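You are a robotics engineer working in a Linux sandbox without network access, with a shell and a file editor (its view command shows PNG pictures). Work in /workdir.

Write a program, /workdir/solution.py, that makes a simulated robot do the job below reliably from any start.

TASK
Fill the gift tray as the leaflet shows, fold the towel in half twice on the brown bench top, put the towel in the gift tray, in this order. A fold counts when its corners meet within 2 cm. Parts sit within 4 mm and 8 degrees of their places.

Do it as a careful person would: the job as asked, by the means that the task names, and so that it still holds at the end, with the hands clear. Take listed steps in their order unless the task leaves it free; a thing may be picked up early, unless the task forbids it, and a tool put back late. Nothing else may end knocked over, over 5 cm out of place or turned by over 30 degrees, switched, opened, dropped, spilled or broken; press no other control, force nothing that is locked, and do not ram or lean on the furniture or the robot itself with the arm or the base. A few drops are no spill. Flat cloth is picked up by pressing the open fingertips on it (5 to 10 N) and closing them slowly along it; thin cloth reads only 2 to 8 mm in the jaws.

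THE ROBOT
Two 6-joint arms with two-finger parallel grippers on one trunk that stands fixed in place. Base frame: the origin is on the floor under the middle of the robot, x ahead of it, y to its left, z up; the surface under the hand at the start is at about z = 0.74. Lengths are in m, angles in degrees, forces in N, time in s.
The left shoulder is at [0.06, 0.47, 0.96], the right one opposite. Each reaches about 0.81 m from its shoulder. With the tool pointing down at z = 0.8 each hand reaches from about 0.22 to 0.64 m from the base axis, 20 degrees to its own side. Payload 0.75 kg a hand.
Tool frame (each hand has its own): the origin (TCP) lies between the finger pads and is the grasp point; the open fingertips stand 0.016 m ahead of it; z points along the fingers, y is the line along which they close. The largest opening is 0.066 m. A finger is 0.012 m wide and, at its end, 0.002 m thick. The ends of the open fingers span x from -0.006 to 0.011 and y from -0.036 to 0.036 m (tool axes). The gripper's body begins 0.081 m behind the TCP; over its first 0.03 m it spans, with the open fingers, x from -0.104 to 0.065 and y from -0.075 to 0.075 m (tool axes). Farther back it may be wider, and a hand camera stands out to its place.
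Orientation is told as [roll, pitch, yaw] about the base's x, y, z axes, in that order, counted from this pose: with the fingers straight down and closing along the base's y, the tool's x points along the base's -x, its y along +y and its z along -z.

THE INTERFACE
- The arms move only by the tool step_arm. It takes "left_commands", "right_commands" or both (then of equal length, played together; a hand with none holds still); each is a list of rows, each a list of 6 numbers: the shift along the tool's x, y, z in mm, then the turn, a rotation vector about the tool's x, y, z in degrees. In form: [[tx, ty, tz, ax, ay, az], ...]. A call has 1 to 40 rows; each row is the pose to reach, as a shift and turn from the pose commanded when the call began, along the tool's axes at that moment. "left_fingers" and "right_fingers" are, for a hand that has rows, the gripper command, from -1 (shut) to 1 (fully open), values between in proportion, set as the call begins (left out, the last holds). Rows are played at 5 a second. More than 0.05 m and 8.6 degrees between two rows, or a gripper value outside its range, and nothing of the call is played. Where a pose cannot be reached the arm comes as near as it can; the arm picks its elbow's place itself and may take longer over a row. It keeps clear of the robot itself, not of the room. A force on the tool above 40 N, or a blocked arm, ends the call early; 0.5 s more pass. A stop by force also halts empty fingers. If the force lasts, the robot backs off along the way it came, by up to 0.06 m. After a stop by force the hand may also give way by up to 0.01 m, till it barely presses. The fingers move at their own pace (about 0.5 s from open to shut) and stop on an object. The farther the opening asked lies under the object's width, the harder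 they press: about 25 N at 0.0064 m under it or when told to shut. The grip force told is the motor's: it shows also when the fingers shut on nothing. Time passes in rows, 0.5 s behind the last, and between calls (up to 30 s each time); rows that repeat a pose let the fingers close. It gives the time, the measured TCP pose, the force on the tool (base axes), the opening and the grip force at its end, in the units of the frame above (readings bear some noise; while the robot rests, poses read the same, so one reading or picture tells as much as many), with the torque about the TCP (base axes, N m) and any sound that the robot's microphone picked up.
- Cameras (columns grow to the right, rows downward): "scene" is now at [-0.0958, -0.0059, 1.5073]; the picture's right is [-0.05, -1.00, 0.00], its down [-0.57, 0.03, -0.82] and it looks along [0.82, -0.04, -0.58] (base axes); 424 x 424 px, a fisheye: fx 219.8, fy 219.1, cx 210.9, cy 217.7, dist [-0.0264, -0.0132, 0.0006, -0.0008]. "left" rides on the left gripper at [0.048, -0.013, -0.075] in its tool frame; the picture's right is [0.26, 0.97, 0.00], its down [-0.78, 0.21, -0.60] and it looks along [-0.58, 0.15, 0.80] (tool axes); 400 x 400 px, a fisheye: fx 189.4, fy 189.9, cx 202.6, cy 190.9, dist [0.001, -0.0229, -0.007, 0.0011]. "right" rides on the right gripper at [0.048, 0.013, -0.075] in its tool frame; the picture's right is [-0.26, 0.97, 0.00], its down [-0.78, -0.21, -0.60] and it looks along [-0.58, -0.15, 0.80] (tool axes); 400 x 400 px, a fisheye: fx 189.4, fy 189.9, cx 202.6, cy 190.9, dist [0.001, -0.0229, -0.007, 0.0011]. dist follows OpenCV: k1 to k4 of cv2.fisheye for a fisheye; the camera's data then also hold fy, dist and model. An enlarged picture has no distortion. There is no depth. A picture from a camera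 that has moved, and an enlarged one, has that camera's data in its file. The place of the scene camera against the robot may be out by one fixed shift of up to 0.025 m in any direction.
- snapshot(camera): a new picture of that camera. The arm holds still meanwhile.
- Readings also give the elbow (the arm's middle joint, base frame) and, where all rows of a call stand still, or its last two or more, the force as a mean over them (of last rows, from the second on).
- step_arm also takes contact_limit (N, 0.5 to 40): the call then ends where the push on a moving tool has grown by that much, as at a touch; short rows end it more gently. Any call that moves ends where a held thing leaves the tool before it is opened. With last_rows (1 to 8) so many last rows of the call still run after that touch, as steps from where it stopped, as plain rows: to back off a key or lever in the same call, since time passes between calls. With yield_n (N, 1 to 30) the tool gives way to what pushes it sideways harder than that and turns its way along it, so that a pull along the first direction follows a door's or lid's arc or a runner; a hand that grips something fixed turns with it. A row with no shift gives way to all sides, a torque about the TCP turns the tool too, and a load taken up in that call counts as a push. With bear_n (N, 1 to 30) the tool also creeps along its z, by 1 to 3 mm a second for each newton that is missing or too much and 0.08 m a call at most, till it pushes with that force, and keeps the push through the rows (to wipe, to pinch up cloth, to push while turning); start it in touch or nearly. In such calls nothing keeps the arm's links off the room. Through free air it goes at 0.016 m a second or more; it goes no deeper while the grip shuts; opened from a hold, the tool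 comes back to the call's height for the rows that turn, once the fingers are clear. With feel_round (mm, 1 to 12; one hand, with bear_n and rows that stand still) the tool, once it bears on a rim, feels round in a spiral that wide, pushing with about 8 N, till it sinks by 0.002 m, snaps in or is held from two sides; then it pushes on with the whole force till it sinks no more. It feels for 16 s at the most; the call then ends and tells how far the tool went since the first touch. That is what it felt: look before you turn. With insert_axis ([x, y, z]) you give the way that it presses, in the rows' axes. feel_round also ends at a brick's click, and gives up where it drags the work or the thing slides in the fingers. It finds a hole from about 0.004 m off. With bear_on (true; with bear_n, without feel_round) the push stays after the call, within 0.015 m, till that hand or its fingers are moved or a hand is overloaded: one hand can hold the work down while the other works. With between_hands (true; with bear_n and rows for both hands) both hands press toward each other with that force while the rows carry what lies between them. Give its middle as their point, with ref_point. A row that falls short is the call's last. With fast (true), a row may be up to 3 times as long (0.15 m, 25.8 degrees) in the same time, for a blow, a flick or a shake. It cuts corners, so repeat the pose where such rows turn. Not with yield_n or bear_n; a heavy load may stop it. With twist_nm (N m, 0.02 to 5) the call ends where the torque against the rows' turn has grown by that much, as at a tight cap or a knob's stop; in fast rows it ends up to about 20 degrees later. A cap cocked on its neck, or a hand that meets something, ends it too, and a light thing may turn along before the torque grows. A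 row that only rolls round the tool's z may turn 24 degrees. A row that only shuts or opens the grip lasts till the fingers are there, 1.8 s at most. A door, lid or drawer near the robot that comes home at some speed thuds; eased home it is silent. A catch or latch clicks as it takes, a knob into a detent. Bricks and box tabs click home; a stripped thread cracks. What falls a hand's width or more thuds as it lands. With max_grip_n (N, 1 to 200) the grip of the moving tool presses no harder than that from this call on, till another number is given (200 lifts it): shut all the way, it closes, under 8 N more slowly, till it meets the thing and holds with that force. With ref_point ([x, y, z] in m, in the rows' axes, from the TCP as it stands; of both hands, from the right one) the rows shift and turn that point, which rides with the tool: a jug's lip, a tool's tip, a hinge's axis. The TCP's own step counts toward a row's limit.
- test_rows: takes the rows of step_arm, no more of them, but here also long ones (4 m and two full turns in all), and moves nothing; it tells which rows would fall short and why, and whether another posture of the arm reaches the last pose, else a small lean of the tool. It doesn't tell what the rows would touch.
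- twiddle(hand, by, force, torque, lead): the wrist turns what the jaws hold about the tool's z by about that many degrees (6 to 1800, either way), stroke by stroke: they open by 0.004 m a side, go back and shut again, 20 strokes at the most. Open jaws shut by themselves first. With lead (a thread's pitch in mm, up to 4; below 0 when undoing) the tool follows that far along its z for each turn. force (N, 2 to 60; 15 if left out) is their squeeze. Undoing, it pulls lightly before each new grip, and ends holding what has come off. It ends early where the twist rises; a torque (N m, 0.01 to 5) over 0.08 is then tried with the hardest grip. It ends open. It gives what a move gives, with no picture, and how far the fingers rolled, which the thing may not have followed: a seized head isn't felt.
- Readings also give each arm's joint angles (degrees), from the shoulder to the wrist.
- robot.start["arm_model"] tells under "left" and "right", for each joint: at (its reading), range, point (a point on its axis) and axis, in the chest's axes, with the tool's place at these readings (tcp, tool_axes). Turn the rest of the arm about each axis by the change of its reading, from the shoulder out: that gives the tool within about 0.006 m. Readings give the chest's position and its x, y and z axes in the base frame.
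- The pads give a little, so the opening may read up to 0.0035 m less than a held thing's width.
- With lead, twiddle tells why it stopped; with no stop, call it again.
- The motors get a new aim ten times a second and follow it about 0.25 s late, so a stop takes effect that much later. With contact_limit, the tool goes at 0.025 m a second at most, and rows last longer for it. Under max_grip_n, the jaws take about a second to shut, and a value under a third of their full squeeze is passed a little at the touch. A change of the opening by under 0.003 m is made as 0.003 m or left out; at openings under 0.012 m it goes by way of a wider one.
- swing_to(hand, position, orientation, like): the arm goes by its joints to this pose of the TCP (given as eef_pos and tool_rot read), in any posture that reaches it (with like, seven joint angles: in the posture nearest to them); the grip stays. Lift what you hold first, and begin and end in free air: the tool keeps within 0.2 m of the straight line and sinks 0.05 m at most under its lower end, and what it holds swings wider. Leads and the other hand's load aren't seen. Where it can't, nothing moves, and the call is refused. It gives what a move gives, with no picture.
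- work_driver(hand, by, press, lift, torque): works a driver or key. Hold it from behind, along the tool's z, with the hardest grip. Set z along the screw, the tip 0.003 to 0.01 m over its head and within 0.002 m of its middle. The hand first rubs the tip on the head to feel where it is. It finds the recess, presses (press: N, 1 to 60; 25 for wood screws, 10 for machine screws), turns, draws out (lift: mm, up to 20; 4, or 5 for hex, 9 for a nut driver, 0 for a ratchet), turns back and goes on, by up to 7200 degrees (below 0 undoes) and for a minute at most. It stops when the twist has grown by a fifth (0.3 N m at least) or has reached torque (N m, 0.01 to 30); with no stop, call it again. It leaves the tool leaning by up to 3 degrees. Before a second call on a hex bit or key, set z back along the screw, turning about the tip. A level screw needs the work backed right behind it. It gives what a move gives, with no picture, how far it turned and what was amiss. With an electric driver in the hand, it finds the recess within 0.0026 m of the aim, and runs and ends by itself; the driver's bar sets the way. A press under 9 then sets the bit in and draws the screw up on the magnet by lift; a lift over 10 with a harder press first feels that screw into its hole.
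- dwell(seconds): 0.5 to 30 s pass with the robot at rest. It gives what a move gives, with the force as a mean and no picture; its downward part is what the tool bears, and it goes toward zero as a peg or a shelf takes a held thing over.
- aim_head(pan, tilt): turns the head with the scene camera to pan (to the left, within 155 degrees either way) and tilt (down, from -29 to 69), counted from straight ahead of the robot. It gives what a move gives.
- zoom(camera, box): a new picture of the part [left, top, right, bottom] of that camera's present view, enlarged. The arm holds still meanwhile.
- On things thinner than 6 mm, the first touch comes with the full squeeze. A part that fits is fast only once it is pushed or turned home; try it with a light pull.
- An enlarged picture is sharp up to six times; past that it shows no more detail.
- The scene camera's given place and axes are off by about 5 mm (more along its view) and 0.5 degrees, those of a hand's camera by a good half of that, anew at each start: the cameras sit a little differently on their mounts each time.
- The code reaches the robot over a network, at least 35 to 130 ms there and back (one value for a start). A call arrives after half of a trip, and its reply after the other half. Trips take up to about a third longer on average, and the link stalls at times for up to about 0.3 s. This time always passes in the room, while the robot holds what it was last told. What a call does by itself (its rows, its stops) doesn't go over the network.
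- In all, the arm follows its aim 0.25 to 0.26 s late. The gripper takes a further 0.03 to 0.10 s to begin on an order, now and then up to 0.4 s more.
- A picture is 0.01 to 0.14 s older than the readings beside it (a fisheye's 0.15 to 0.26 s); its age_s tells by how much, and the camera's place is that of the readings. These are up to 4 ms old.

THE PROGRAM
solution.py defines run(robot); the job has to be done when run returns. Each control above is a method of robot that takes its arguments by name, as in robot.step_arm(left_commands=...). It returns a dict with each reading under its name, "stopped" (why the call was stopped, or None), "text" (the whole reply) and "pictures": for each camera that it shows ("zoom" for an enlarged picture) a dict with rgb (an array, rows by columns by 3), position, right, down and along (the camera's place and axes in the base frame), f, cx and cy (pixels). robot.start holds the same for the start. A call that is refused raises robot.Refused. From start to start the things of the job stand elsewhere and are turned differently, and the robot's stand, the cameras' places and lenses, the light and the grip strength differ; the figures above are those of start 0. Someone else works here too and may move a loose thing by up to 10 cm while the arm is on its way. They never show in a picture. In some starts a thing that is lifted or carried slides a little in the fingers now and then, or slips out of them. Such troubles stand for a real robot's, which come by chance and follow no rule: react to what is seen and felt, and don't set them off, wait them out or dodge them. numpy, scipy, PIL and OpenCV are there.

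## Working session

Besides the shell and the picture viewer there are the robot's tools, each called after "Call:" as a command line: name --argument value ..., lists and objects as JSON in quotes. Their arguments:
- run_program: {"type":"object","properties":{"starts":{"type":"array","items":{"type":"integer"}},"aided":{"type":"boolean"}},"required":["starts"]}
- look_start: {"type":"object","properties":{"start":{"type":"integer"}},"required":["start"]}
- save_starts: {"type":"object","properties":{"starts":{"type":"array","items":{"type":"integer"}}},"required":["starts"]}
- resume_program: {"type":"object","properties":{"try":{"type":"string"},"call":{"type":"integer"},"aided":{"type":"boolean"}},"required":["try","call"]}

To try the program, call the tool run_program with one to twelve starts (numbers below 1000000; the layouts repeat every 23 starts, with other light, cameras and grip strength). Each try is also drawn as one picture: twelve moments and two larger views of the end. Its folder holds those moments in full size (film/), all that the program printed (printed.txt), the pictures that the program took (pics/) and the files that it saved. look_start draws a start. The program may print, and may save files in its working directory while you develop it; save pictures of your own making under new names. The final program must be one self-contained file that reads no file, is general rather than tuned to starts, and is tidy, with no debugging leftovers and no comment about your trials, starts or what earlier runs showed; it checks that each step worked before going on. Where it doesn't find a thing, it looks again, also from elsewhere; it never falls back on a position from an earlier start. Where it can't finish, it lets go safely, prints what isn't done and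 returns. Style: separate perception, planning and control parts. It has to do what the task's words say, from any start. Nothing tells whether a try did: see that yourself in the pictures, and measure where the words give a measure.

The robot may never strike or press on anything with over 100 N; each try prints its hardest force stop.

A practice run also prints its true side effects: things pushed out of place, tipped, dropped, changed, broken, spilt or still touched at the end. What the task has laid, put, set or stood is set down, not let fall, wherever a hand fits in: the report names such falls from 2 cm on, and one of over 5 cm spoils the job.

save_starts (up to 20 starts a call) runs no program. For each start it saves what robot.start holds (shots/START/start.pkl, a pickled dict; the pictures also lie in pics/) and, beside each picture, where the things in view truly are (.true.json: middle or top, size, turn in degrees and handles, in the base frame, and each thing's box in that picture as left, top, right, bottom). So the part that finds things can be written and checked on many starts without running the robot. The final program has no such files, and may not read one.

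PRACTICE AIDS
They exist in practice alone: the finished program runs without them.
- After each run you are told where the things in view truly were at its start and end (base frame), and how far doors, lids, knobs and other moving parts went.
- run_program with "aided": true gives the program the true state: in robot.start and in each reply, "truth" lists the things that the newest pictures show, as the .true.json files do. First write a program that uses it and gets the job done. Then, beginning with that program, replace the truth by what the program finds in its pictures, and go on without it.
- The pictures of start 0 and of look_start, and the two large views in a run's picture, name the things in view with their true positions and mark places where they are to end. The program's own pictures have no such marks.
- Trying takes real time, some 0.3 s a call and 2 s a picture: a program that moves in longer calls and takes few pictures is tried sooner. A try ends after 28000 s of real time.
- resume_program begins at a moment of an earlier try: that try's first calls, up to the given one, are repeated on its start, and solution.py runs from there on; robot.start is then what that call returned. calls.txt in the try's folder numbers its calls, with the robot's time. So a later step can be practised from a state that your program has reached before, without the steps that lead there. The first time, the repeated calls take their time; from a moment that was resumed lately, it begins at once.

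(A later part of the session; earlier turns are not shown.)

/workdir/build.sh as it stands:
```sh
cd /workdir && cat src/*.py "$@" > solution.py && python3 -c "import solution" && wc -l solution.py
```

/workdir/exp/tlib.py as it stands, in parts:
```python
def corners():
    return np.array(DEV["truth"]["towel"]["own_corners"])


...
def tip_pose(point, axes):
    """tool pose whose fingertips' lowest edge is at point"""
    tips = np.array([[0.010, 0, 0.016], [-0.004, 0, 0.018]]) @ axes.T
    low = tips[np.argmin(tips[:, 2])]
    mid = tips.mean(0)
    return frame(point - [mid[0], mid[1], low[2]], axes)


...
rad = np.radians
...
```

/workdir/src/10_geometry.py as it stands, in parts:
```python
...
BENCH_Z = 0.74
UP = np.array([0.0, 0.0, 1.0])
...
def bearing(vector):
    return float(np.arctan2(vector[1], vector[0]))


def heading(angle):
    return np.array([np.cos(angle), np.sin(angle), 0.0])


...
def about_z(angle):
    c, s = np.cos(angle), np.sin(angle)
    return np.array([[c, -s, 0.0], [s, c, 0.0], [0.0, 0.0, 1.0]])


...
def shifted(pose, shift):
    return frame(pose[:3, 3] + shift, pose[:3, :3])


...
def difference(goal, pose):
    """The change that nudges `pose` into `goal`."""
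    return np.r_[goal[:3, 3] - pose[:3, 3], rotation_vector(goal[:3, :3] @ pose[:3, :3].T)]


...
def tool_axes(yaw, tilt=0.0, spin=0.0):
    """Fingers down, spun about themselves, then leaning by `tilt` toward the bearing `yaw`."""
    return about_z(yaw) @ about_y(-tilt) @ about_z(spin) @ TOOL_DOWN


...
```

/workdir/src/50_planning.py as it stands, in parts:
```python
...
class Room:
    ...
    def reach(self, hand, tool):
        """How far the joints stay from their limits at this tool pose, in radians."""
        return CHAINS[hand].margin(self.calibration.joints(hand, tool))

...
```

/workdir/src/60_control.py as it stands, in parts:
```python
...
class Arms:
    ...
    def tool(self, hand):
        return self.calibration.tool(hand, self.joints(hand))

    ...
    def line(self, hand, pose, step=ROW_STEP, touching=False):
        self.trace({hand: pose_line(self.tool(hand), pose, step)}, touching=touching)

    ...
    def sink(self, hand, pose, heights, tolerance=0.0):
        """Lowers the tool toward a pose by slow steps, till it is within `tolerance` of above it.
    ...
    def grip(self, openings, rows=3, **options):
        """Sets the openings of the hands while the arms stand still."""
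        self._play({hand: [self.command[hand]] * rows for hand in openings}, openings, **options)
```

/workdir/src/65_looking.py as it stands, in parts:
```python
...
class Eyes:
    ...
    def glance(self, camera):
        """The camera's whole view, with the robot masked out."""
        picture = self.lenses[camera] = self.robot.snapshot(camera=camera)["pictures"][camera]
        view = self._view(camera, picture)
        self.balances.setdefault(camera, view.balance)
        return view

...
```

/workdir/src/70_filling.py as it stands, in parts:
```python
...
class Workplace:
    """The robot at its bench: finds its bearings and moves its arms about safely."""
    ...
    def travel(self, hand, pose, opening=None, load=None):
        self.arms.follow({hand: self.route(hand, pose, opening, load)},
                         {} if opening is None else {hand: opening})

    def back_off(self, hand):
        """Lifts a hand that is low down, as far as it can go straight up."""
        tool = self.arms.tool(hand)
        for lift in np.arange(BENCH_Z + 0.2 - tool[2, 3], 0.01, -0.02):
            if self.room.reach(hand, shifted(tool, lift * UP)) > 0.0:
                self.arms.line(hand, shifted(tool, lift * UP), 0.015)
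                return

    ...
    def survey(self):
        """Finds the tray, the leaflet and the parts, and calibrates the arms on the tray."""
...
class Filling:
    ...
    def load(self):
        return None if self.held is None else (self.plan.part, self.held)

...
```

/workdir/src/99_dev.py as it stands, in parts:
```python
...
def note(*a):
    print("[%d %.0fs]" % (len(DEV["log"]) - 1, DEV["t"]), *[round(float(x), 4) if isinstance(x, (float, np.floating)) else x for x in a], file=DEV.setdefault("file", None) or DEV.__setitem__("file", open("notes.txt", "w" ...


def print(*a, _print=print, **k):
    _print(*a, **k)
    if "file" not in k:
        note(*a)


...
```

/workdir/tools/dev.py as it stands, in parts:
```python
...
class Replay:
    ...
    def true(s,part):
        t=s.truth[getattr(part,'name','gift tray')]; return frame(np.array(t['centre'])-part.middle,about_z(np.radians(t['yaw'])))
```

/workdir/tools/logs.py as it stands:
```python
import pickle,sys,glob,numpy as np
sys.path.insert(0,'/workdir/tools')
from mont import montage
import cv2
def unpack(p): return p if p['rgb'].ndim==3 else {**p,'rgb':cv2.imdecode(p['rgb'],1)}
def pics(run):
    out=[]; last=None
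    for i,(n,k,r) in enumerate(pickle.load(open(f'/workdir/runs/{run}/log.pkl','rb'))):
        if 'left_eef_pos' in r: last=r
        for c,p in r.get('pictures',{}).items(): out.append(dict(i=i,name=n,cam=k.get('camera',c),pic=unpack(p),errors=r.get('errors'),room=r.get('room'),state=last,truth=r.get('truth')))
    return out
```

```bash
cd /workdir && python3 - <<'E'
import json,glob,numpy as np
for s in range(23):
    f=glob.glob(f'shots/{s}/pics/*scene*.true.json')[0]
    T=json.load(open(f))
    T=T if isinstance(T,list) else T.get('things',T)
    d={t['name']:t for t in T}
    parts=[(round(t['centre'][0],2),round(t['centre'][1],2)) for n,t in d.items() if 'centre' in t and any(k in n for k in('box','jar','bottle')) and t['centre'][1]>-0.17]
    tr=d['gift tray']
    c=np.array(d['towel']['own_corners'])[:,:2].round(2).tolist()
    print(s,'tray',np.round(tr.get('centre',[0,0])[:2],2),round(tr.get('yaw',0) or 0),'c1',c[0],'c4',c[3],parts)
E
```

```text
0 tray [0 0] 172 c1 [0.28, 0.32] c4 [0.34, 0.09] [(0.5, 0.06), (0.47, -0.17), (0.49, -0.06), (0.55, -0.07), (0.6, 0.03)]
1 tray [0 0] -95 c1 [0.4, 0.47] c4 [0.41, 0.23] [(0.36, 0.11), (0.43, 0.01), (0.64, 0.15), (0.48, 0.09), (0.64, -0.02), (0.61, 0.06)]
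2 tray [0 0] 91 c1 [0.32, 0.42] c4 [0.3, 0.17] [(0.4, -0.05), (0.33, -0.08), (0.51, -0.05), (0.51, 0.02), (0.58, -0.03), (0.28, 0.02)]
3 tray [0 0] 5 c1 [0.34, 0.43] c4 [0.38, 0.18] [(0.33, -0.06), (0.46, 0.03), (0.49, -0.07), (0.41, -0.06), (0.6, -0.05), (0.6, 0.02)]
4 tray [0 0] -142 c1 [0.31, 0.41] c4 [0.32, 0.17] [(0.31, -0.04), (0.58, -0.04), (0.5, 0.0), (0.44, 0.04), (0.56, -0.12), (0.49, -0.08)]
5 tray [0 0] -97 c1 [0.34, 0.36] c4 [0.39, 0.14] [(0.3, -0.08), (0.61, -0.07), (0.31, 0.06), (0.56, -0.02), (0.44, -0.05)]
6 tray [0 0] 79 c1 [0.26, 0.33] c4 [0.34, 0.1] [(0.4, 0.0), (0.29, -0.13), (0.46, -0.15), (0.52, -0.04), (0.6, -0.01), (0.62, -0.09)]
7 tray [0 0] 92 c1 [0.3, 0.32] c4 [0.38, 0.11] [(0.53, -0.01), (0.43, 0.01), (0.51, -0.15), (0.61, -0.09), (0.62, -0.16)]
8 tray [0 0] -64 c1 [0.38, 0.27] c4 [0.38, 0.02] [(0.44, -0.12), (0.28, -0.07), (0.33, -0.14), (0.59, -0.16)]
9 tray [0 0] -96 c1 [0.24, 0.24] c4 [0.29, 0.01] [(0.47, -0.15), (0.64, -0.15), (0.38, -0.09), (0.28, -0.15), (0.61, -0.06)]
10 tray [0 0] -5 c1 [0.28, 0.38] c4 [0.27, 0.15] [(0.3, -0.05), (0.47, 0.06), (0.42, -0.09), (0.53, -0.12), (0.5, -0.02), (0.6, -0.1)]
11 tray [0 0] -159 c1 [0.3, 0.46] c4 [0.34, 0.22] [(0.31, -0.0), (0.36, 0.1), (0.69, 0.11), (0.56, 0.02), (0.58, 0.09), (0.48, -0.04)]
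12 tray [0 0] -90 c1 [0.26, 0.47] c4 [0.22, 0.23] [(0.35, -0.06), (0.4, 0.14), (0.49, 0.09), (0.32, 0.08), (0.45, -0.01), (0.55, 0.05)]
13 tray [0 0] -116 c1 [0.46, 0.44] c4 [0.41, 0.22] [(0.32, 0.12), (0.48, 0.02), (0.36, 0.01), (0.31, -0.16), (0.58, 0.05), (0.66, 0.12)]
14 tray [0 0] 24 c1 [0.3, 0.32] c4 [0.3, 0.09] [(0.31, 0.01), (0.53, -0.09), (0.37, -0.07), (0.29, -0.14), (0.6, -0.1), (0.41, -0.15)]
15 tray [0 0] -88 c1 [0.3, 0.41] c4 [0.34, 0.17] [(0.32, -0.01), (0.45, 0.06), (0.28, 0.09), (0.34, -0.13), (0.47, -0.08), (0.55, -0.01)]
16 tray [0 0] -73 c1 [0.35, 0.34] c4 [0.41, 0.12] [(0.41, 0.02), (0.58, -0.01), (0.38, -0.06), (0.33, -0.04), (0.62, -0.08), (0.46, -0.07)]
17 tray [0 0] 8 c1 [0.29, 0.32] c4 [0.34, 0.09] [(0.33, -0.16), (0.65, -0.11), (0.57, -0.04), (0.57, -0.16), (0.4, -0.01)]
18 tray [0 0] -85 c1 [0.26, 0.35] c4 [0.32, 0.12] [(0.33, -0.1), (0.29, 0.04), (0.44, 0.04), (0.56, -0.08), (0.55, -0.14), (0.44, -0.05)]
19 tray [0 0] -93 c1 [0.42, 0.43] c4 [0.42, 0.2] [(0.32, -0.0), (0.47, -0.09), (0.63, 0.06), (0.42, 0.06), (0.56, 0.03), (0.51, 0.0)]
20 tray [0 0] 26 c1 [0.4, 0.4] c4 [0.45, 0.16] [(0.47, 0.07), (0.44, -0.03), (0.51, 0.0), (0.55, 0.07), (0.57, -0.07), (0.34, -0.05)]
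21 tray [0 0] 79 c1 [0.35, 0.52] c4 [0.28, 0.29] [(0.49, 0.06), (0.61, 0.08), (0.35, -0.0), (0.3, 0.06), (0.6, 0.01), (0.46, -0.03)]
22 tray [0 0] -103 c1 [0.25, 0.32] c4 [0.3, 0.09] [(0.31, -0.02), (0.38, -0.13), (0.53, 0.0), (0.54, -0.08), (0.48, -0.07), (0.6, 0.02)]
```

```bash
cd /workdir && cat > exp/t3.py <<'E'


def pinch2(place, hand, point, axes, opening, force, mode):
    arms = place.arms
    pose = tip_pose(np.array([point[0], point[1], BENCH_Z]), axes)
    place.travel(hand, shifted(pose, 0.05 * UP), opening)
    arms.sink(hand, pose, (0.03, 0.017, 0.010))
    down = (axes.T @ -UP).tolist()
    arms.grip({hand: opening}, 4, bear_n=force, insert_axis=down)
    a = 1000 * difference(arms.tool(hand), pose), arms.readings[hand + "_force"]
    if mode == "steps":
        for share in (0.66, 0.33, 0.0):
            arms.grip({hand: opening * share}, 2, bear_n=force, insert_axis=down)
    elif mode == "slow":
        arms.grip({hand: 0.0}, 7, bear_n=force, insert_axis=down, max_grip_n=40)
    elif mode == "plain":
        arms.grip({hand: 0.0}, 4, bear_n=force, insert_axis=down, max_grip_n=200)
    note("pressed", *a, "pinched", arms.opening(hand), 1000 * difference(arms.tool(hand), pose), arms.readings[hand + "_grasp_force"])
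    return pose


def _run(robot):
    place = Workplace(robot)
    place.survey()
    arms = place.arms
    k = int(abs(robot.start["left_eef_pos"][0]) * 1e4)
    rng = np.random.default_rng(k)
    tests = list(itertools.product((0, 22, 40), (0.02, 0.028, 0.038), (5, 8), ("steps", "slow", "plain")))
    place.eyes.glance("scene")
    for i in rng.permutation(len(tests))[:7]:
        tilt, opening, force, mode = tests[i]
        c = corners()
        yaw = bearing(c[2] - c[3])
        d = heading(yaw + rad(45))
        axes = tool_axes(yaw + rad(45), rad(tilt))
        point = c[3] + (0.008 + opening / 2) * d
        note("TEST", tests[i], "reach", np.degrees(place.room.reach("left", tip_pose(point, axes))))
        try:
            pose = pinch2(place, "left", point, axes, opening, force, mode)
            low = arms.tool("left")
            arms.line("left", shifted(low, 0.04 * UP), 0.01)
            place.eyes.glance("left")
            note("  RESULT", tests[i], "width", arms.opening("left"), "corner", 1000 * about_z(yaw + rad(45)).T @ (corners()[3] - c[3]))
            arms.line("left", shifted(low, 0.004 * UP), 0.01)
            arms.grip({"left": opening}, 3, max_grip_n=200)
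            arms.line("left", shifted(low, 0.05 * UP), 0.01)
            place.eyes.glance("left")
            note("  RESULT released", 1000 * about_z(yaw + rad(45)).T @ (corners()[3] - c[3]))
        except Setback as e:
            note("FAILED", str(e)[:100])
            place.back_off("left")
E
sh build.sh exp/tlib.py exp/t3.py
```

```text
2122 solution.py
```

Call:
run_program --starts '[0,3,7,10,17,6]' --aided true

```text
start 0: the program ran to its end; ended at 219 s after 119 calls; force stops 0; side effects: none; picture: runs/014_start0/film.png
truly, at the start (base frame, m): gift tray middle [0.55, -0.398, 0.76], turned 172.0 degrees; hair mask jar middle [0.303, -0.225, 0.765], turned 142.0 degrees; shampoo bar box middle [0.496, 0.064, 0.775], turned -3.0 degrees; hair oil bottle middle [0.472, -0.166, 0.785], turned 153.0 degrees; hair tie box middle [0.487, -0.057, 0.78], turned -56.0 degrees; hair mist bottle middle [0.552, -0.065, 0.789], turned -114.0 degrees; conditioner bottle middle [0.604, 0.025, 0.799], turned -84.0 degrees; towel middle [0.405, 0.247, 0.758], its own corners [[0.282, 0.316, 0.754], [0.403, 0.266, 0.743], [0.572, 0.179, 0.743], [0.341, 0.088, 0.743]], 37% lying open; brown bench top top [0.605, 0.02, 0.74], turned -90.0 degrees; gift tray top [0.517, -0.393, 0.744], turned 172.0 degrees
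truly, at the end (base frame, m): gift tray middle [0.55, -0.398, 0.76], turned 172.0 degrees; hair mask jar middle [0.303, -0.225, 0.765], turned 142.0 degrees; shampoo bar box middle [0.496, 0.064, 0.775], turned -3.0 degrees; hair oil bottle middle [0.472, -0.166, 0.785], turned 153.0 degrees; hair tie box middle [0.487, -0.057, 0.78], turned -56.0 degrees; hair mist bottle middle [0.552, -0.065, 0.789], turned -114.0 degrees; conditioner bottle middle [0.604, 0.025, 0.799], turned -84.0 degrees; towel middle [0.403, 0.226, 0.755], its own corners [[0.281, 0.316, 0.751], [0.403, 0.266, 0.743], [0.565, 0.098, 0.743], [0.332, 0.025, 0.745]], 49% lying open; brown bench top top [0.605, 0.02, 0.74], turned -90.0 degrees; gift tray top [0.517, -0.393, 0.744], turned 172.0 degrees; sun fluid box middle [0.535, -0.82, 0.789], turned -75.0 degrees; wide lock lid middle [0.45, -0.895, 0.757], turned -99.0 degrees

start 3: the program ran to its end; ended at 238 s after 117 calls; force stops 0; side effects: none; picture: runs/014_start3/film.png
truly, at the start (base frame, m): gift tray middle [0.514, -0.3, 0.76], turned 5.0 degrees; hair mask jar middle [0.325, -0.06, 0.765], turned 24.0 degrees; shampoo bar box middle [0.459, 0.03, 0.775], turned 87.0 degrees; hair oil bottle middle [0.49, -0.068, 0.785], turned 140.0 degrees; hair tie box middle [0.415, -0.057, 0.78], turned -67.0 degrees; hair mist bottle middle [0.596, -0.05, 0.789], turned -71.0 degrees; conditioner bottle middle [0.604, 0.024, 0.799], turned 5.0 degrees; towel middle [0.453, 0.331, 0.757], its own corners [[0.343, 0.429, 0.743], [0.461, 0.357, 0.743], [0.618, 0.245, 0.743], [0.375, 0.184, 0.743]], 37% lying open; brown bench top top [0.655, 0.07, 0.74], turned -90.0 degrees; gift tray top [0.547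, -0.298, 0.744], turned 5.0 degrees
truly, at the end (base frame, m): gift tray middle [0.514, -0.3, 0.76], turned 5.0 degrees; hair mask jar middle [0.325, -0.06, 0.765], turned 24.0 degrees; shampoo bar box middle [0.459, 0.03, 0.775], turned 87.0 degrees; hair oil bottle middle [0.49, -0.068, 0.785], turned 140.0 degrees; hair tie box middle [0.415, -0.057, 0.78], turned -67.0 degrees; hair mist bottle middle [0.596, -0.05, 0.789], turned -71.0 degrees; conditioner bottle middle [0.604, 0.024, 0.799], turned 5.0 degrees; towel middle [0.45, 0.316, 0.755], its own corners [[0.343, 0.429, 0.743], [0.461, 0.357, 0.743], [0.61, 0.188, 0.743], [0.372, 0.121, 0.744]], 47% lying open; brown bench top top [0.655, 0.07, 0.74], turned -90.0 degrees; gift tray top [0.547, -0.298, 0.744], turned 5.0 degrees; wide lock lid middle [0.5, -0.845, 0.757], turned -99.0 degrees; sun fluid box middle [0.585, -0.77, 0.789], turned -75.0 degrees

start 7: the program ran to its end; ended at 233 s after 106 calls; force stops 0; side effects: none; picture: runs/014_start7/film.png
truly, at the start (base frame, m): gift tray middle [0.491, -0.361, 0.76], turned 92.0 degrees; hair mask jar middle [0.285, -0.173, 0.765], turned 172.0 degrees; shampoo bar box middle [0.525, -0.011, 0.775], turned -5.0 degrees; hair oil bottle middle [0.431, 0.008, 0.785], turned -104.0 degrees; hair tie box middle [0.51, -0.147, 0.78], turned -41.0 degrees; hair mist bottle middle [0.614, -0.089, 0.789], turned -109.0 degrees; conditioner bottle middle [0.623, -0.163, 0.799], turned 27.0 degrees; towel middle [0.433, 0.261, 0.757], its own corners [[0.295, 0.322, 0.743], [0.431, 0.282, 0.743], [0.604, 0.21, 0.743], [0.375, 0.106, 0.743]], 36% lying open; brown bench top top [0.605, 0.02, 0.74], turned -90.0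 degrees; gift tray top [0.49, -0.328, 0.744], turned 92.0 degrees
truly, at the end (base frame, m): gift tray middle [0.491, -0.361, 0.76], turned 92.0 degrees; hair mask jar middle [0.285, -0.173, 0.765], turned 172.0 degrees; shampoo bar box middle [0.525, -0.011, 0.775], turned -5.0 degrees; hair oil bottle middle [0.431, 0.008, 0.785], turned -104.0 degrees; hair tie box middle [0.51, -0.147, 0.78], turned -41.0 degrees; hair mist bottle middle [0.614, -0.089, 0.789], turned -109.0 degrees; conditioner bottle middle [0.623, -0.163, 0.799], turned 27.0 degrees; towel middle [0.43, 0.247, 0.756], its own corners [[0.295, 0.322, 0.743], [0.431, 0.282, 0.743], [0.601, 0.135, 0.743], [0.36, 0.062, 0.747]], 46% lying open; brown bench top top [0.605, 0.02, 0.74], turned -90.0 degrees; gift tray top [0.49, -0.328, 0.744], turned 92.0 degrees; sun fluid box middle [0.535, -0.82, 0.789], turned -75.0 degrees; wide lock lid middle [0.45, -0.895, 0.757], turned -99.0 degrees

start 10: the program ran to its end; ended at 221 s after 110 calls; force stops 0; side effects: none; picture: runs/014_start10/film.png
truly, at the start (base frame, m): gift tray middle [0.477, -0.346, 0.76], turned -5.0 degrees; hair mask jar middle [0.304, -0.05, 0.765], turned -170.0 degrees; shampoo bar box middle [0.471, 0.057, 0.775], turned 73.0 degrees; hair oil bottle middle [0.421, -0.09, 0.785], turned -14.0 degrees; hair tie box middle [0.526, -0.119, 0.78], turned -69.0 degrees; hair mist bottle middle [0.498, -0.022, 0.789], turned -75.0 degrees; conditioner bottle middle [0.603, -0.1, 0.799], turned 2.0 degrees; towel middle [0.377, 0.276, 0.758], its own corners [[0.275, 0.381, 0.743], [0.384, 0.295, 0.743], [0.523, 0.168, 0.743], [0.274, 0.146, 0.743]], 37% lying open; brown bench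 top top [0.605, 0.02, 0.74], turned -90.0 degrees; gift tray top [0.51, -0.348, 0.744], turned -5.0 degrees
truly, at the end (base frame, m): gift tray middle [0.477, -0.346, 0.76], turned -5.0 degrees; hair mask jar middle [0.304, -0.05, 0.765], turned -170.0 degrees; shampoo bar box middle [0.471, 0.057, 0.775], turned 73.0 degrees; hair oil bottle middle [0.421, -0.09, 0.785], turned -14.0 degrees; hair tie box middle [0.526, -0.119, 0.78], turned -69.0 degrees; hair mist bottle middle [0.498, -0.022, 0.789], turned -75.0 degrees; conditioner bottle middle [0.603, -0.1, 0.799], turned 2.0 degrees; towel middle [0.369, 0.265, 0.756], its own corners [[0.275, 0.381, 0.743], [0.384, 0.295, 0.743], [0.501, 0.116, 0.743], [0.254, 0.106, 0.744]], 44% lying open; brown bench top top [0.605, 0.02, 0.74], turned -90.0 degrees; gift tray top [0.51, -0.348, 0.744], turned -5.0 degrees; sun fluid box middle [0.535, -0.82, 0.789], turned -75.0 degrees; wide lock lid middle [0.45, -0.895, 0.757], turned -99.0 degrees

start 17: the program ran to its end; ended at 230 s after 116 calls; force stops 0; side effects: none; picture: runs/014_start17/film.png
truly, at the start (base frame, m): gift tray middle [0.537, -0.426, 0.76], turned 8.0 degrees; hair mask jar middle [0.331, -0.157, 0.765], turned 19.0 degrees; shampoo bar box middle [0.65, -0.114, 0.775], turned -159.0 degrees; hair oil bottle middle [0.49, -0.214, 0.785], turned 179.0 degrees; hair tie box middle [0.567, -0.045, 0.78], turned 169.0 degrees; hair mist bottle middle [0.571, -0.162, 0.789], turned -83.0 degrees; conditioner bottle middle [0.399, -0.006, 0.799], turned 101.0 degrees; towel middle [0.416, 0.235, 0.758], its own corners [[0.294, 0.315, 0.743], [0.417, 0.257, 0.743], [0.559, 0.156, 0.743], [0.341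, 0.086, 0.743]], 36% lying open; brown bench top top [0.605, -0.03, 0.74], turned -90.0 degrees; gift tray top [0.57, -0.421, 0.744], turned 8.0 degrees
truly, at the end (base frame, m): gift tray middle [0.537, -0.426, 0.76], turned 8.0 degrees; hair mask jar middle [0.331, -0.157, 0.765], turned 19.0 degrees; shampoo bar box middle [0.65, -0.114, 0.775], turned -159.0 degrees; hair oil bottle middle [0.49, -0.214, 0.785], turned 179.0 degrees; hair tie box middle [0.567, -0.045, 0.78], turned 169.0 degrees; hair mist bottle middle [0.571, -0.162, 0.789], turned -83.0 degrees; conditioner bottle middle [0.403, -0.008, 0.799], turned 101.0 degrees; towel middle [0.409, 0.214, 0.755], its own corners [[0.294, 0.315, 0.743], [0.417, 0.257, 0.743], [0.555, 0.06, 0.743], [0.313, 0.029, 0.75]], 49% lying open; brown bench top top [0.605, -0.03, 0.74], turned -90.0 degrees; gift tray top [0.57, -0.421, 0.744], turned 8.0 degrees; sun fluid box middle [0.535, -0.87, 0.789], turned -75.0 degrees

start 6: the program ran to its end; ended at 239 s after 118 calls; force stops 0; side effects: none; picture: runs/014_start6/film.png
truly, at the start (base frame, m): gift tray middle [0.453, -0.351, 0.76], turned 79.0 degrees; hair mask jar middle [0.401, 0.001, 0.765], turned 70.0 degrees; shampoo bar box middle [0.292, -0.13, 0.775], turned -47.0 degrees; hair oil bottle middle [0.462, -0.153, 0.785], turned -167.0 degrees; hair tie box middle [0.515, -0.036, 0.78], turned -120.0 degrees; hair mist bottle middle [0.6, -0.008, 0.789], turned -84.0 degrees; conditioner bottle middle [0.616, -0.088, 0.799], turned 164.0 degrees; towel middle [0.375, 0.266, 0.759], its own corners [[0.261, 0.33, 0.767], [0.369, 0.286, 0.743], [0.527, 0.227, 0.743], [0.339, 0.105, 0.743]], 34% lying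 open; brown bench top top [0.605, 0.02, 0.74], turned -90.0 degrees; gift tray top [0.46, -0.319, 0.744], turned 79.0 degrees
truly, at the end (base frame, m): gift tray middle [0.453, -0.351, 0.76], turned 79.0 degrees; hair mask jar middle [0.401, 0.001, 0.765], turned 70.0 degrees; shampoo bar box middle [0.292, -0.13, 0.775], turned -47.0 degrees; hair oil bottle middle [0.462, -0.153, 0.785], turned -167.0 degrees; hair tie box middle [0.515, -0.036, 0.78], turned -120.0 degrees; hair mist bottle middle [0.6, -0.008, 0.789], turned -84.0 degrees; conditioner bottle middle [0.616, -0.088, 0.799], turned 164.0 degrees; towel middle [0.37, 0.248, 0.756], its own corners [[0.261, 0.331, 0.767], [0.369, 0.286, 0.743], [0.54, 0.131, 0.743], [0.3, 0.062, 0.746]], 46% lying open; brown bench top top [0.605, 0.02, 0.74], turned -90.0 degrees; gift tray top [0.46, -0.319, 0.744], turned 79.0 degrees; sun fluid box middle [0.535, -0.82, 0.789], turned -75.0 degrees; wide lock lid middle [0.45, -0.895, 0.757], turned -99.0 degrees
```

```bash
cd /workdir; for s in 0 3 7 10 17 6; do grep real runs/014_start$s/notes.txt; done; cat runs/014_start*/notes.txt | grep -A1 -E "RESULT \(|FAILED" | grep -v '^--' | sed 's/^\[[0-9]* [0-9]*s\] *//' | paste - - | sed 's/RESULT//g' | sort; grep -h pressed runs/014_start0/notes.txt runs/014_start3/notes.txt
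```

```text
[119 218s] real 399.3108 cpu 4.8026
[117 238s] real 405.9234 cpu 4.6364
[106 232s] real 375.0323 cpu 4.7794
[110 221s] real 329.3046 cpu 4.2053
[116 230s] real 423.1541 cpu 5.2619
[118 239s] real 435.7497 cpu 5.0379
 (0, 0.02, 5, 'slow') width 0.0 corner [-9.3 -2.   0. ]	 released [-9.3 -2.   0. ]
 (0, 0.02, 5, 'steps') width 0.0 corner [-7.  -5.7 -1. ]	 released [-7.  -5.7 -1. ]
 (0, 0.02, 8, 'steps') width 0.0 corner [-5.  -5.3  0. ]	 released [-5.  -5.3  0. ]
 (0, 0.02, 8, 'steps') width 0.0 corner [-6.3 -0.7  0. ]	 released [-6.3 -0.7  0. ]
 (0, 0.028, 5, 'plain') width 0.0 corner [-3.2 -2.7  0. ]	 released [-3.2 -2.7  0. ]
 (0, 0.028, 5, 'slow') width 0.0 corner [-10.1  -1.6   0. ]	 released [-10.1  -1.6   0. ]
 (0, 0.038, 5, 'plain') width 0.0 corner [-8.2  0.3  0. ]	 released [-8.2  0.3  0. ]
 (22, 0.02, 5, 'steps') width 0.0 corner [-5.3  0.9  0. ]	 released [-5.3  0.9  0. ]
 (22, 0.02, 5, 'steps') width 0.0024 corner [-0.8 -0.5 29. ]	 released [-12.3  -3.    4. ]
 (22, 0.02, 8, 'slow') width 0.0 corner [-3.6 -2.   1. ]	 released [-3.6 -2.   1. ]
 (22, 0.02, 8, 'steps') width 0.0034 corner [ 0.  0. 32.]	 released [-8.6 -4.  -1. ]
 (22, 0.028, 8, 'plain') width 0.0 corner [-13.2  -3.5   0. ]	 released [-13.2  -3.5   0. ]
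 (22, 0.028, 8, 'plain') width 0.0027 corner [ 3.1  4.4 29. ]	 released [-9.1  1.2  2. ]
 (22, 0.028, 8, 'slow') width 0.0026 corner [-1.9 -3.1 26. ]	 released [-11.2   0.3   2. ]
 (22, 0.028, 8, 'slow') width 0.003 corner [-0.2 -3.6 24. ]	 released [-8.6 -5.1  2. ]
 (22, 0.028, 8, 'slow') width 0.0035 corner [-1.3  2.7 26. ]	 released [-10.9   9.3  -2. ]
 (22, 0.038, 5, 'slow') width 0.0038 corner [ 0.6 -0.8 40. ]	 released [-11.6  -0.8   0. ]
 (22, 0.038, 5, 'slow') width 0.0038 corner [-3.   4.1 31. ]	 released [-10.6   4.   -1. ]
 (22, 0.038, 8, 'steps') width 0.0035 corner [ 1.2 -1.6 36. ]	 released [-8.6 -0.2  1. ]
 (40, 0.02, 5, 'plain') width 0.0004 corner [-5.7 -2.   0. ]	 released [-5.7 -2.   0. ]
 (40, 0.02, 8, 'plain') width 0.0 corner [-8.4  1.3  0. ]	 released [-8.4  1.3  0. ]
 (40, 0.02, 8, 'steps') width 0.0 corner [0. 0. 0.]	 released [0. 0. 0.]
 (40, 0.028, 8, 'plain') width 0.0 corner [0. 0. 0.]	 released [0. 0. 0.]
 (40, 0.028, 8, 'slow') width 0.0027 corner [-1.1 -2.6 27. ]	 released [-9.5  4.7  1. ]
 (40, 0.038, 5, 'slow') width 0.0036 corner [-0.2 -2.2 41. ]	 released [-13.7  -3.6   0. ]
 (40, 0.038, 5, 'steps') width 0.0043 corner [ 1.9  0.6 37. ]	 released [-7.8  8.   4. ]
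 (40, 0.038, 8, 'plain') width 0.0 corner [0. 0. 0.]	 released [0. 0. 0.]
 (40, 0.038, 8, 'steps') width 0.0034 corner [-1.  -2.6 27. ]	 released [-12.4 -14.1   0. ]
FAILED the arm stopped in row 4 (left hand): the held thing left the tool; the commanded pose is now the me	TEST (0, 0.02, 8, 'plain') reach 24.0768
FAILED the arm stopped in row 4 (left hand): the held thing left the tool; the commanded pose is now the me	TEST (0, 0.028, 8, 'slow') reach 31.678
FAILED the arm stopped in row 4 (left hand): the held thing left the tool; the commanded pose is now the me	TEST (0, 0.038, 5, 'steps') reach 25.5179
FAILED the arm stopped in row 4 (left hand): the held thing left the tool; the commanded pose is now the me	TEST (22, 0.02, 8, 'steps') reach 31.2223
FAILED the arm stopped in row 4 (left hand): the held thing left the tool; the commanded pose is now the me	TEST (40, 0.02, 5, 'plain') reach 6.0944
FAILED the arm stopped in row 4 (left hand): the held thing left the tool; the commanded pose is now the me	TEST (40, 0.02, 8, 'steps') reach 19.5022
FAILED the arm stopped in row 4 (left hand): the held thing left the tool; the commanded pose is now the me	TEST (40, 0.038, 8, 'plain') reach 22.0157
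FAILED the arm stopped in row 5 (left hand): the held thing left the tool; the commanded pose is now the me	TEST (0, 0.028, 5, 'plain') reach 24.3978
FAILED the arm stopped in row 5 (left hand): the held thing left the tool; the commanded pose is now the me	TEST (22, 0.02, 5, 'steps') reach 15.8608
FAILED the arm stopped in row 5 (left hand): the held thing left the tool; the commanded pose is now the me	TEST (22, 0.02, 8, 'plain') reach 17.1043
FAILED the arm stopped in row 5 (left hand): the held thing left the tool; the commanded pose is now the me	TEST (22, 0.028, 8, 'slow') reach 10.4948
FAILED the arm stopped in row 5 (left hand): the held thing left the tool; the commanded pose is now the me	TEST (22, 0.028, 8, 'slow') reach 26.1184
FAILED the arm stopped in row 5 (left hand): the held thing left the tool; the commanded pose is now the me	TEST (22, 0.038, 8, 'plain') reach 18.6254
FAILED the arm stopped in row 5 (left hand): the held thing left the tool; the commanded pose is now the me	TEST (40, 0.038, 5, 'steps') reach 8.0447
[43 100s] pressed [  1.   -1.7   2.3  -4.6 -11.5   6.3] [-7.0, 11.6, 12.7] pinched 0.0036 [  5.9  -3.1   2.3 -12.1 -21.1   4.4] 6.5
[55 118s] pressed [-0.1 -1.1  0.3 -2.  -5.3  4.9] [-10.7, 18.7, 9.7] pinched 0.0036 [ 0.4 -1.6  0.3 -2.  -5.3  3. ] 24.7
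[69 138s] pressed [ 1.2 -1.2  1.9 -8.1 -2.2  0.5] [-6.9, 8.1, 13.3] pinched 0.0 [  2.8  -3.1   1.9 -11.7 -13.6   2. ] 14.8
[81 160s] pressed [ 0.8 -0.7  1.9 -1.8 -4.1 -1.1] [-2.9, 2.0, 13.0] pinched 0.0017 [  2.   -2.3   2.1 -10.9  -8.2  -6.3] 5.8
[89 176s] pressed [ 2.  -1.1  2.9  1.7 -7.1 -6.1] [-7.6, 13.1, 10.7] pinched 0.0026 [  2.5  -3.1   3.   -3.5 -10.1  -8.3] 24.5
[101 192s] pressed [  0.8   1.5  14.7 -20.   -9.1 -10.7] [0.7, -4.2, 3.6] pinched 0.0 [ -0.    3.4   8.2 -16.8 -10.2 -10. ] 19.1
[113 211s] pressed [-0.2 -0.2  1.5 -2.2 -2.6  1.8] [-3.1, 6.2, 9.3] pinched 0.0041 [ 0.1 -1.1  1.4 -1.3 -4.8 -2.5] 25.1
[41 98s] pressed [ 1.5  0.4  1.6  2.  -2.2  2.2] [-4.6, 6.5, 7.4] pinched 0.0 [ 2.6 -0.5  1.  -1.3 -4.3  2.2] 2.5
[53 121s] pressed [ 1.5  0.4  1.3 -0.2 -2.8 -2.7] [-4.9, 4.3, 15.2] pinched 0.0 [  2.8  -0.5   1.7  -1.2 -11.6   2.7] 4.9
[65 145s] pressed [ 0.1  0.   0.3  0.5 -1.1 -3.1] [-6.2, 5.6, 14.8] pinched 0.0 [ 2.  -1.3  0.8 -2.7 -9.4 -1.4] 3.3
[75 169s] pressed [ 2.7 -2.6  0.9 -2.3 -5.1  0.9] [-6.2, 10.4, 10.8] pinched 0.0 [  4.8  -5.1   1.   -6.4 -15.1  -2.9] 17.6
[83 190s] pressed [ 2.  -2.3  1.7 -4.4 -6.4 -0.5] [-7.1, 8.9, 11.5] pinched 0.0034 [  4.1  -4.2   1.3  -8.  -19.4  -9.2] 13.7
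[97 211s] pressed [ 1.3 -0.4  1.5 -0.8 -3.3  1.3] [-7.0, 7.0, 7.2] pinched 0.0 [  4.9  -4.2   0.9  -8.9 -12.6   1.2] 18.4
[111 231s] pressed [ 1.2 -1.4  0.6 -3.5 -2.8  0.7] [-6.9, 6.9, 11.1] pinched 0.0 [  4.6  -4.2   0.4 -11.4 -12.4  -2.7] 19.7
```

```bash
cd /workdir && grep -E "TEST|RESULT \(|FAIL" runs/014_start0/notes.txt | cut -c1-110; cat tools/seq.py; python3 tools/seq.py 014_start0 left 4 380 4 20
```

```text
[35 76s] TEST (40, 0.038, 8, 'steps') reach 8.1717
[45 102s]   RESULT (40, 0.038, 8, 'steps') width 0.0034 corner [-1.  -2.6 27. ]
[49 107s] TEST (40, 0.038, 5, 'slow') reach 3.5987
[57 119s]   RESULT (40, 0.038, 5, 'slow') width 0.0036 corner [-0.2 -2.2 41. ]
[61 124s] TEST (0, 0.02, 8, 'steps') reach 21.8211
[71 140s]   RESULT (0, 0.02, 8, 'steps') width 0.0 corner [-6.3 -0.7  0. ]
[75 145s] TEST (0, 0.038, 8, 'slow') reach 22.021
[82 162s] FAILED the arm stopped in row 5 (left hand): the held thing left the tool; the commanded pose is now
[83 165s] TEST (22, 0.028, 8, 'slow') reach 10.4948
[91 178s]   RESULT (22, 0.028, 8, 'slow') width 0.0026 corner [-1.9 -3.1 26. ]
[95 183s] TEST (40, 0.028, 8, 'plain') reach -7.0625
[103 194s]   RESULT (40, 0.028, 8, 'plain') width 0.0 corner [0. 0. 0.]
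[107 199s] TEST (22, 0.038, 5, 'slow') reach 9.8668
[115 213s]   RESULT (22, 0.038, 5, 'slow') width 0.0038 corner [-3.   4.1 31. ]
# seq.py run cam cols scale [first last]: montage of a run's pictures
import sys; sys.path.insert(0,'/workdir/tools')
from logs import *
run,cam,cols,size=sys.argv[1],sys.argv[2],int(sys.argv[3]),int(sys.argv[4])
sel=[int(x) for x in sys.argv[5].split(',')] if len(sys.argv)>5 and ',' in sys.argv[5] else None
a,b=(int(sys.argv[5]),int(sys.argv[6])) if len(sys.argv)>6 else (0,9999)
ims=[]
for p in pics(run):
    kind='zoom' if p['name']=='zoom' else 'snap'
    if (sel and p['i'] in sel) or (not sel and a<=p['i']<=b and p['i']>4*(a==0) and (cam=='all' or cam==kind or cam==p['cam'] or cam=='hands' and p['cam']!='scene')):
        im=p['pic']['rgb'][...,::-1].astype(np.float32); im=np.clip(im*min(3,105/np.median(im[100:300,100:300])),0,255).astype(np.uint8)
        im=cv2.resize(im,(size,size*im.shape[0]//im.shape[1]),interpolation=cv2.INTER_AREA if size<im.shape[1] else cv2.INTER_CUBIC); cv2.putText(im,str(p['i']),(3,16),0,0.6,(0,255,255),2); ims.append(im)
montage(ims,'/workdir/view/a.png',cols)Traceback (most recent call last):
  File "/workdir/tools/seq.py", line 13, in <module>
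    montage(ims,'/workdir/view/a.png',cols)
    ~~~~~~~^^^^^^^^^^^^^^^^^^^^^^^^^^^^^^^^
  File "/workdir/tools/mont.py", line 9, in montage
    H=max(i.shape[0] for i in ims);W=max(i.shape[1] for i in ims)
ValueError: max() iterable argument is empty
```

View /workdir/view/a.png

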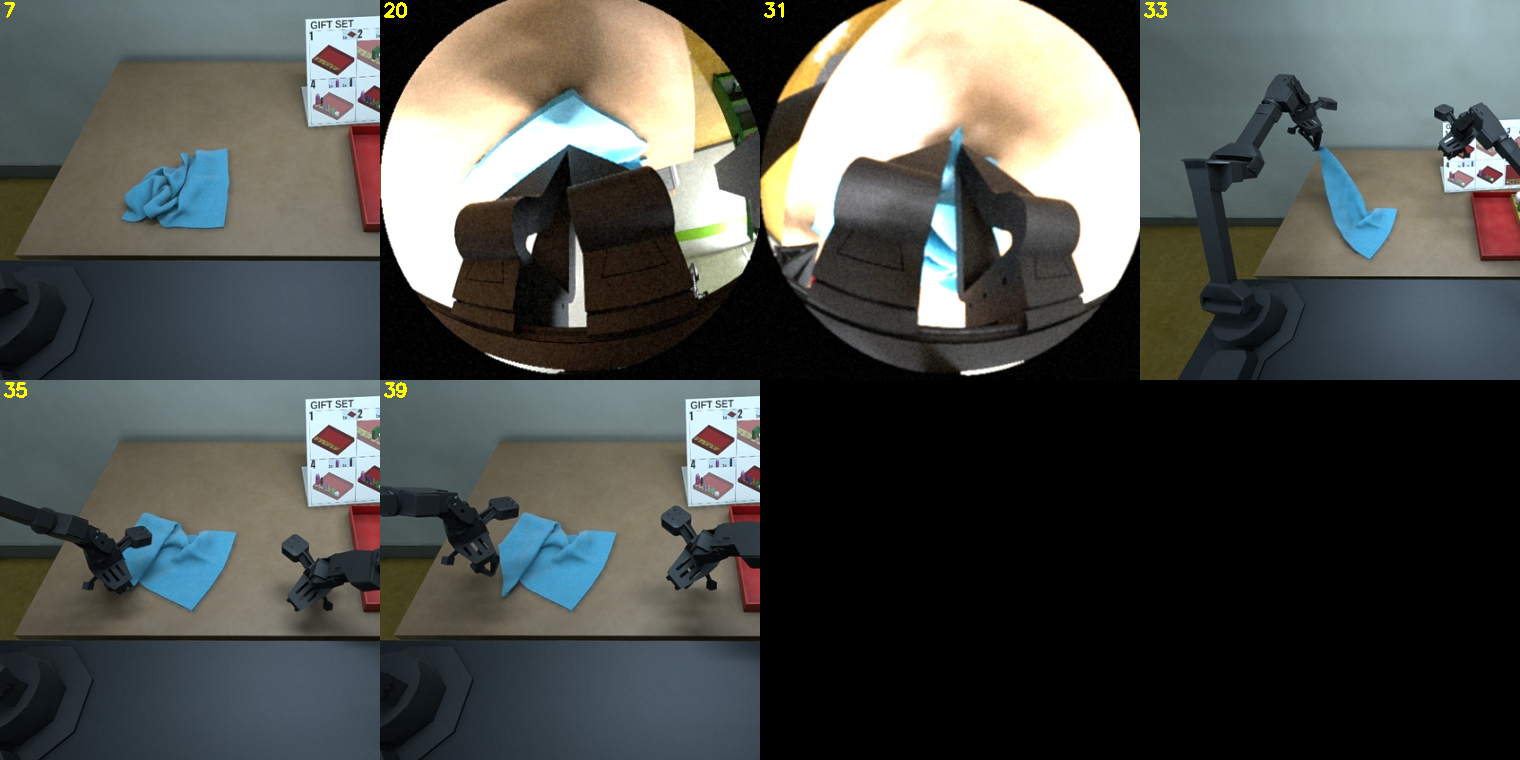

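```bash
cd /workdir && python3 tools/seq.py 014_start0 left 4 380 45,49,57,71,75,91,115,119
```

```text
(no output)
```

View /workdir/view/a.png

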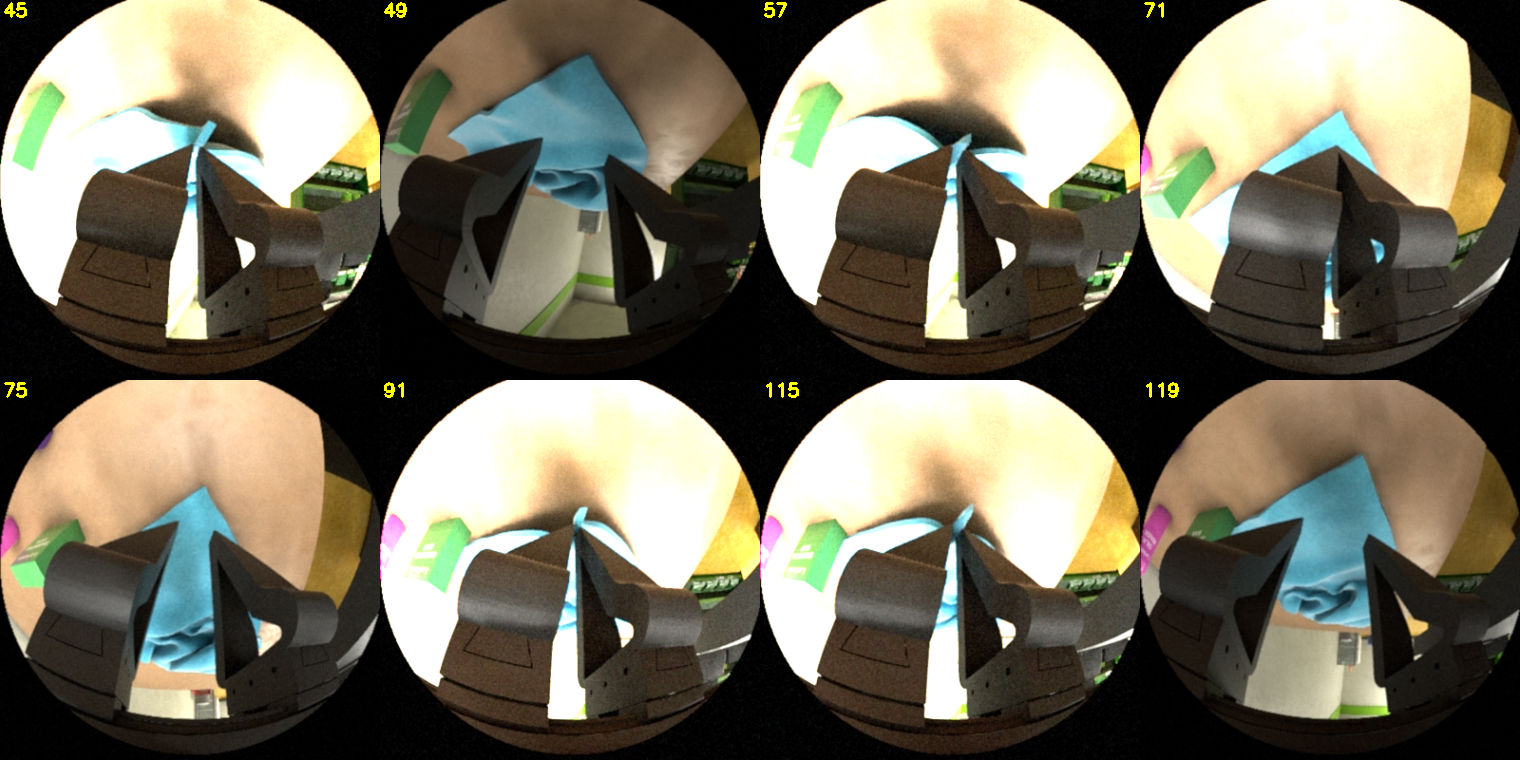

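```bash
cd /workdir && python3 - <<'E'
s=open('exp/t3.py').read()
a=s.index('    tests = list'); b=s.index('        note("TEST"')
s=s[:a]+'''    tests = list(itertools.product((45, 45, 0, 90), (0, 15, 30), (0.044, 0.054, 0.066), (0.0, 0.01), (6, 9)))
    place.eyes.glance("scene")
    for i in rng.permutation(len(tests))[:8]:
        ridge, tilt, opening, inset, force = tests[i]
        mode = "slow"
        c = corners()
        yaw = bearing(c[2] - c[3])
        d = heading(yaw + rad(ridge))
        axes = tool_axes(yaw + rad(ridge), rad(tilt))
        if ridge == 45:
            point = c[3] + (inset + opening / 2) * d
        else:
            point = c[3] + (0.015 + inset) * d + (0.005 + opening / 2) * heading(yaw + rad(90 - ridge))
'''+s[b:]
s=s.replace('''            pose = pinch2(place, "left", point, axes, opening, force, mode)
''','''            pose = pinch2(place, "left", point, axes, opening, force, mode)
            w0 = arms.opening("left")
''').replace('"width", arms','"width", w0, arms').replace('note("FAILED", str(e)[:100])','note("  RESULT", tests[i], "width", w0, "FAILED", str(e)[38:70])\n            note("")')
open('exp/t3.py','w').write(s)
E
sh build.sh exp/tlib.py exp/t3.py
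```

```text
2128 solution.py
```

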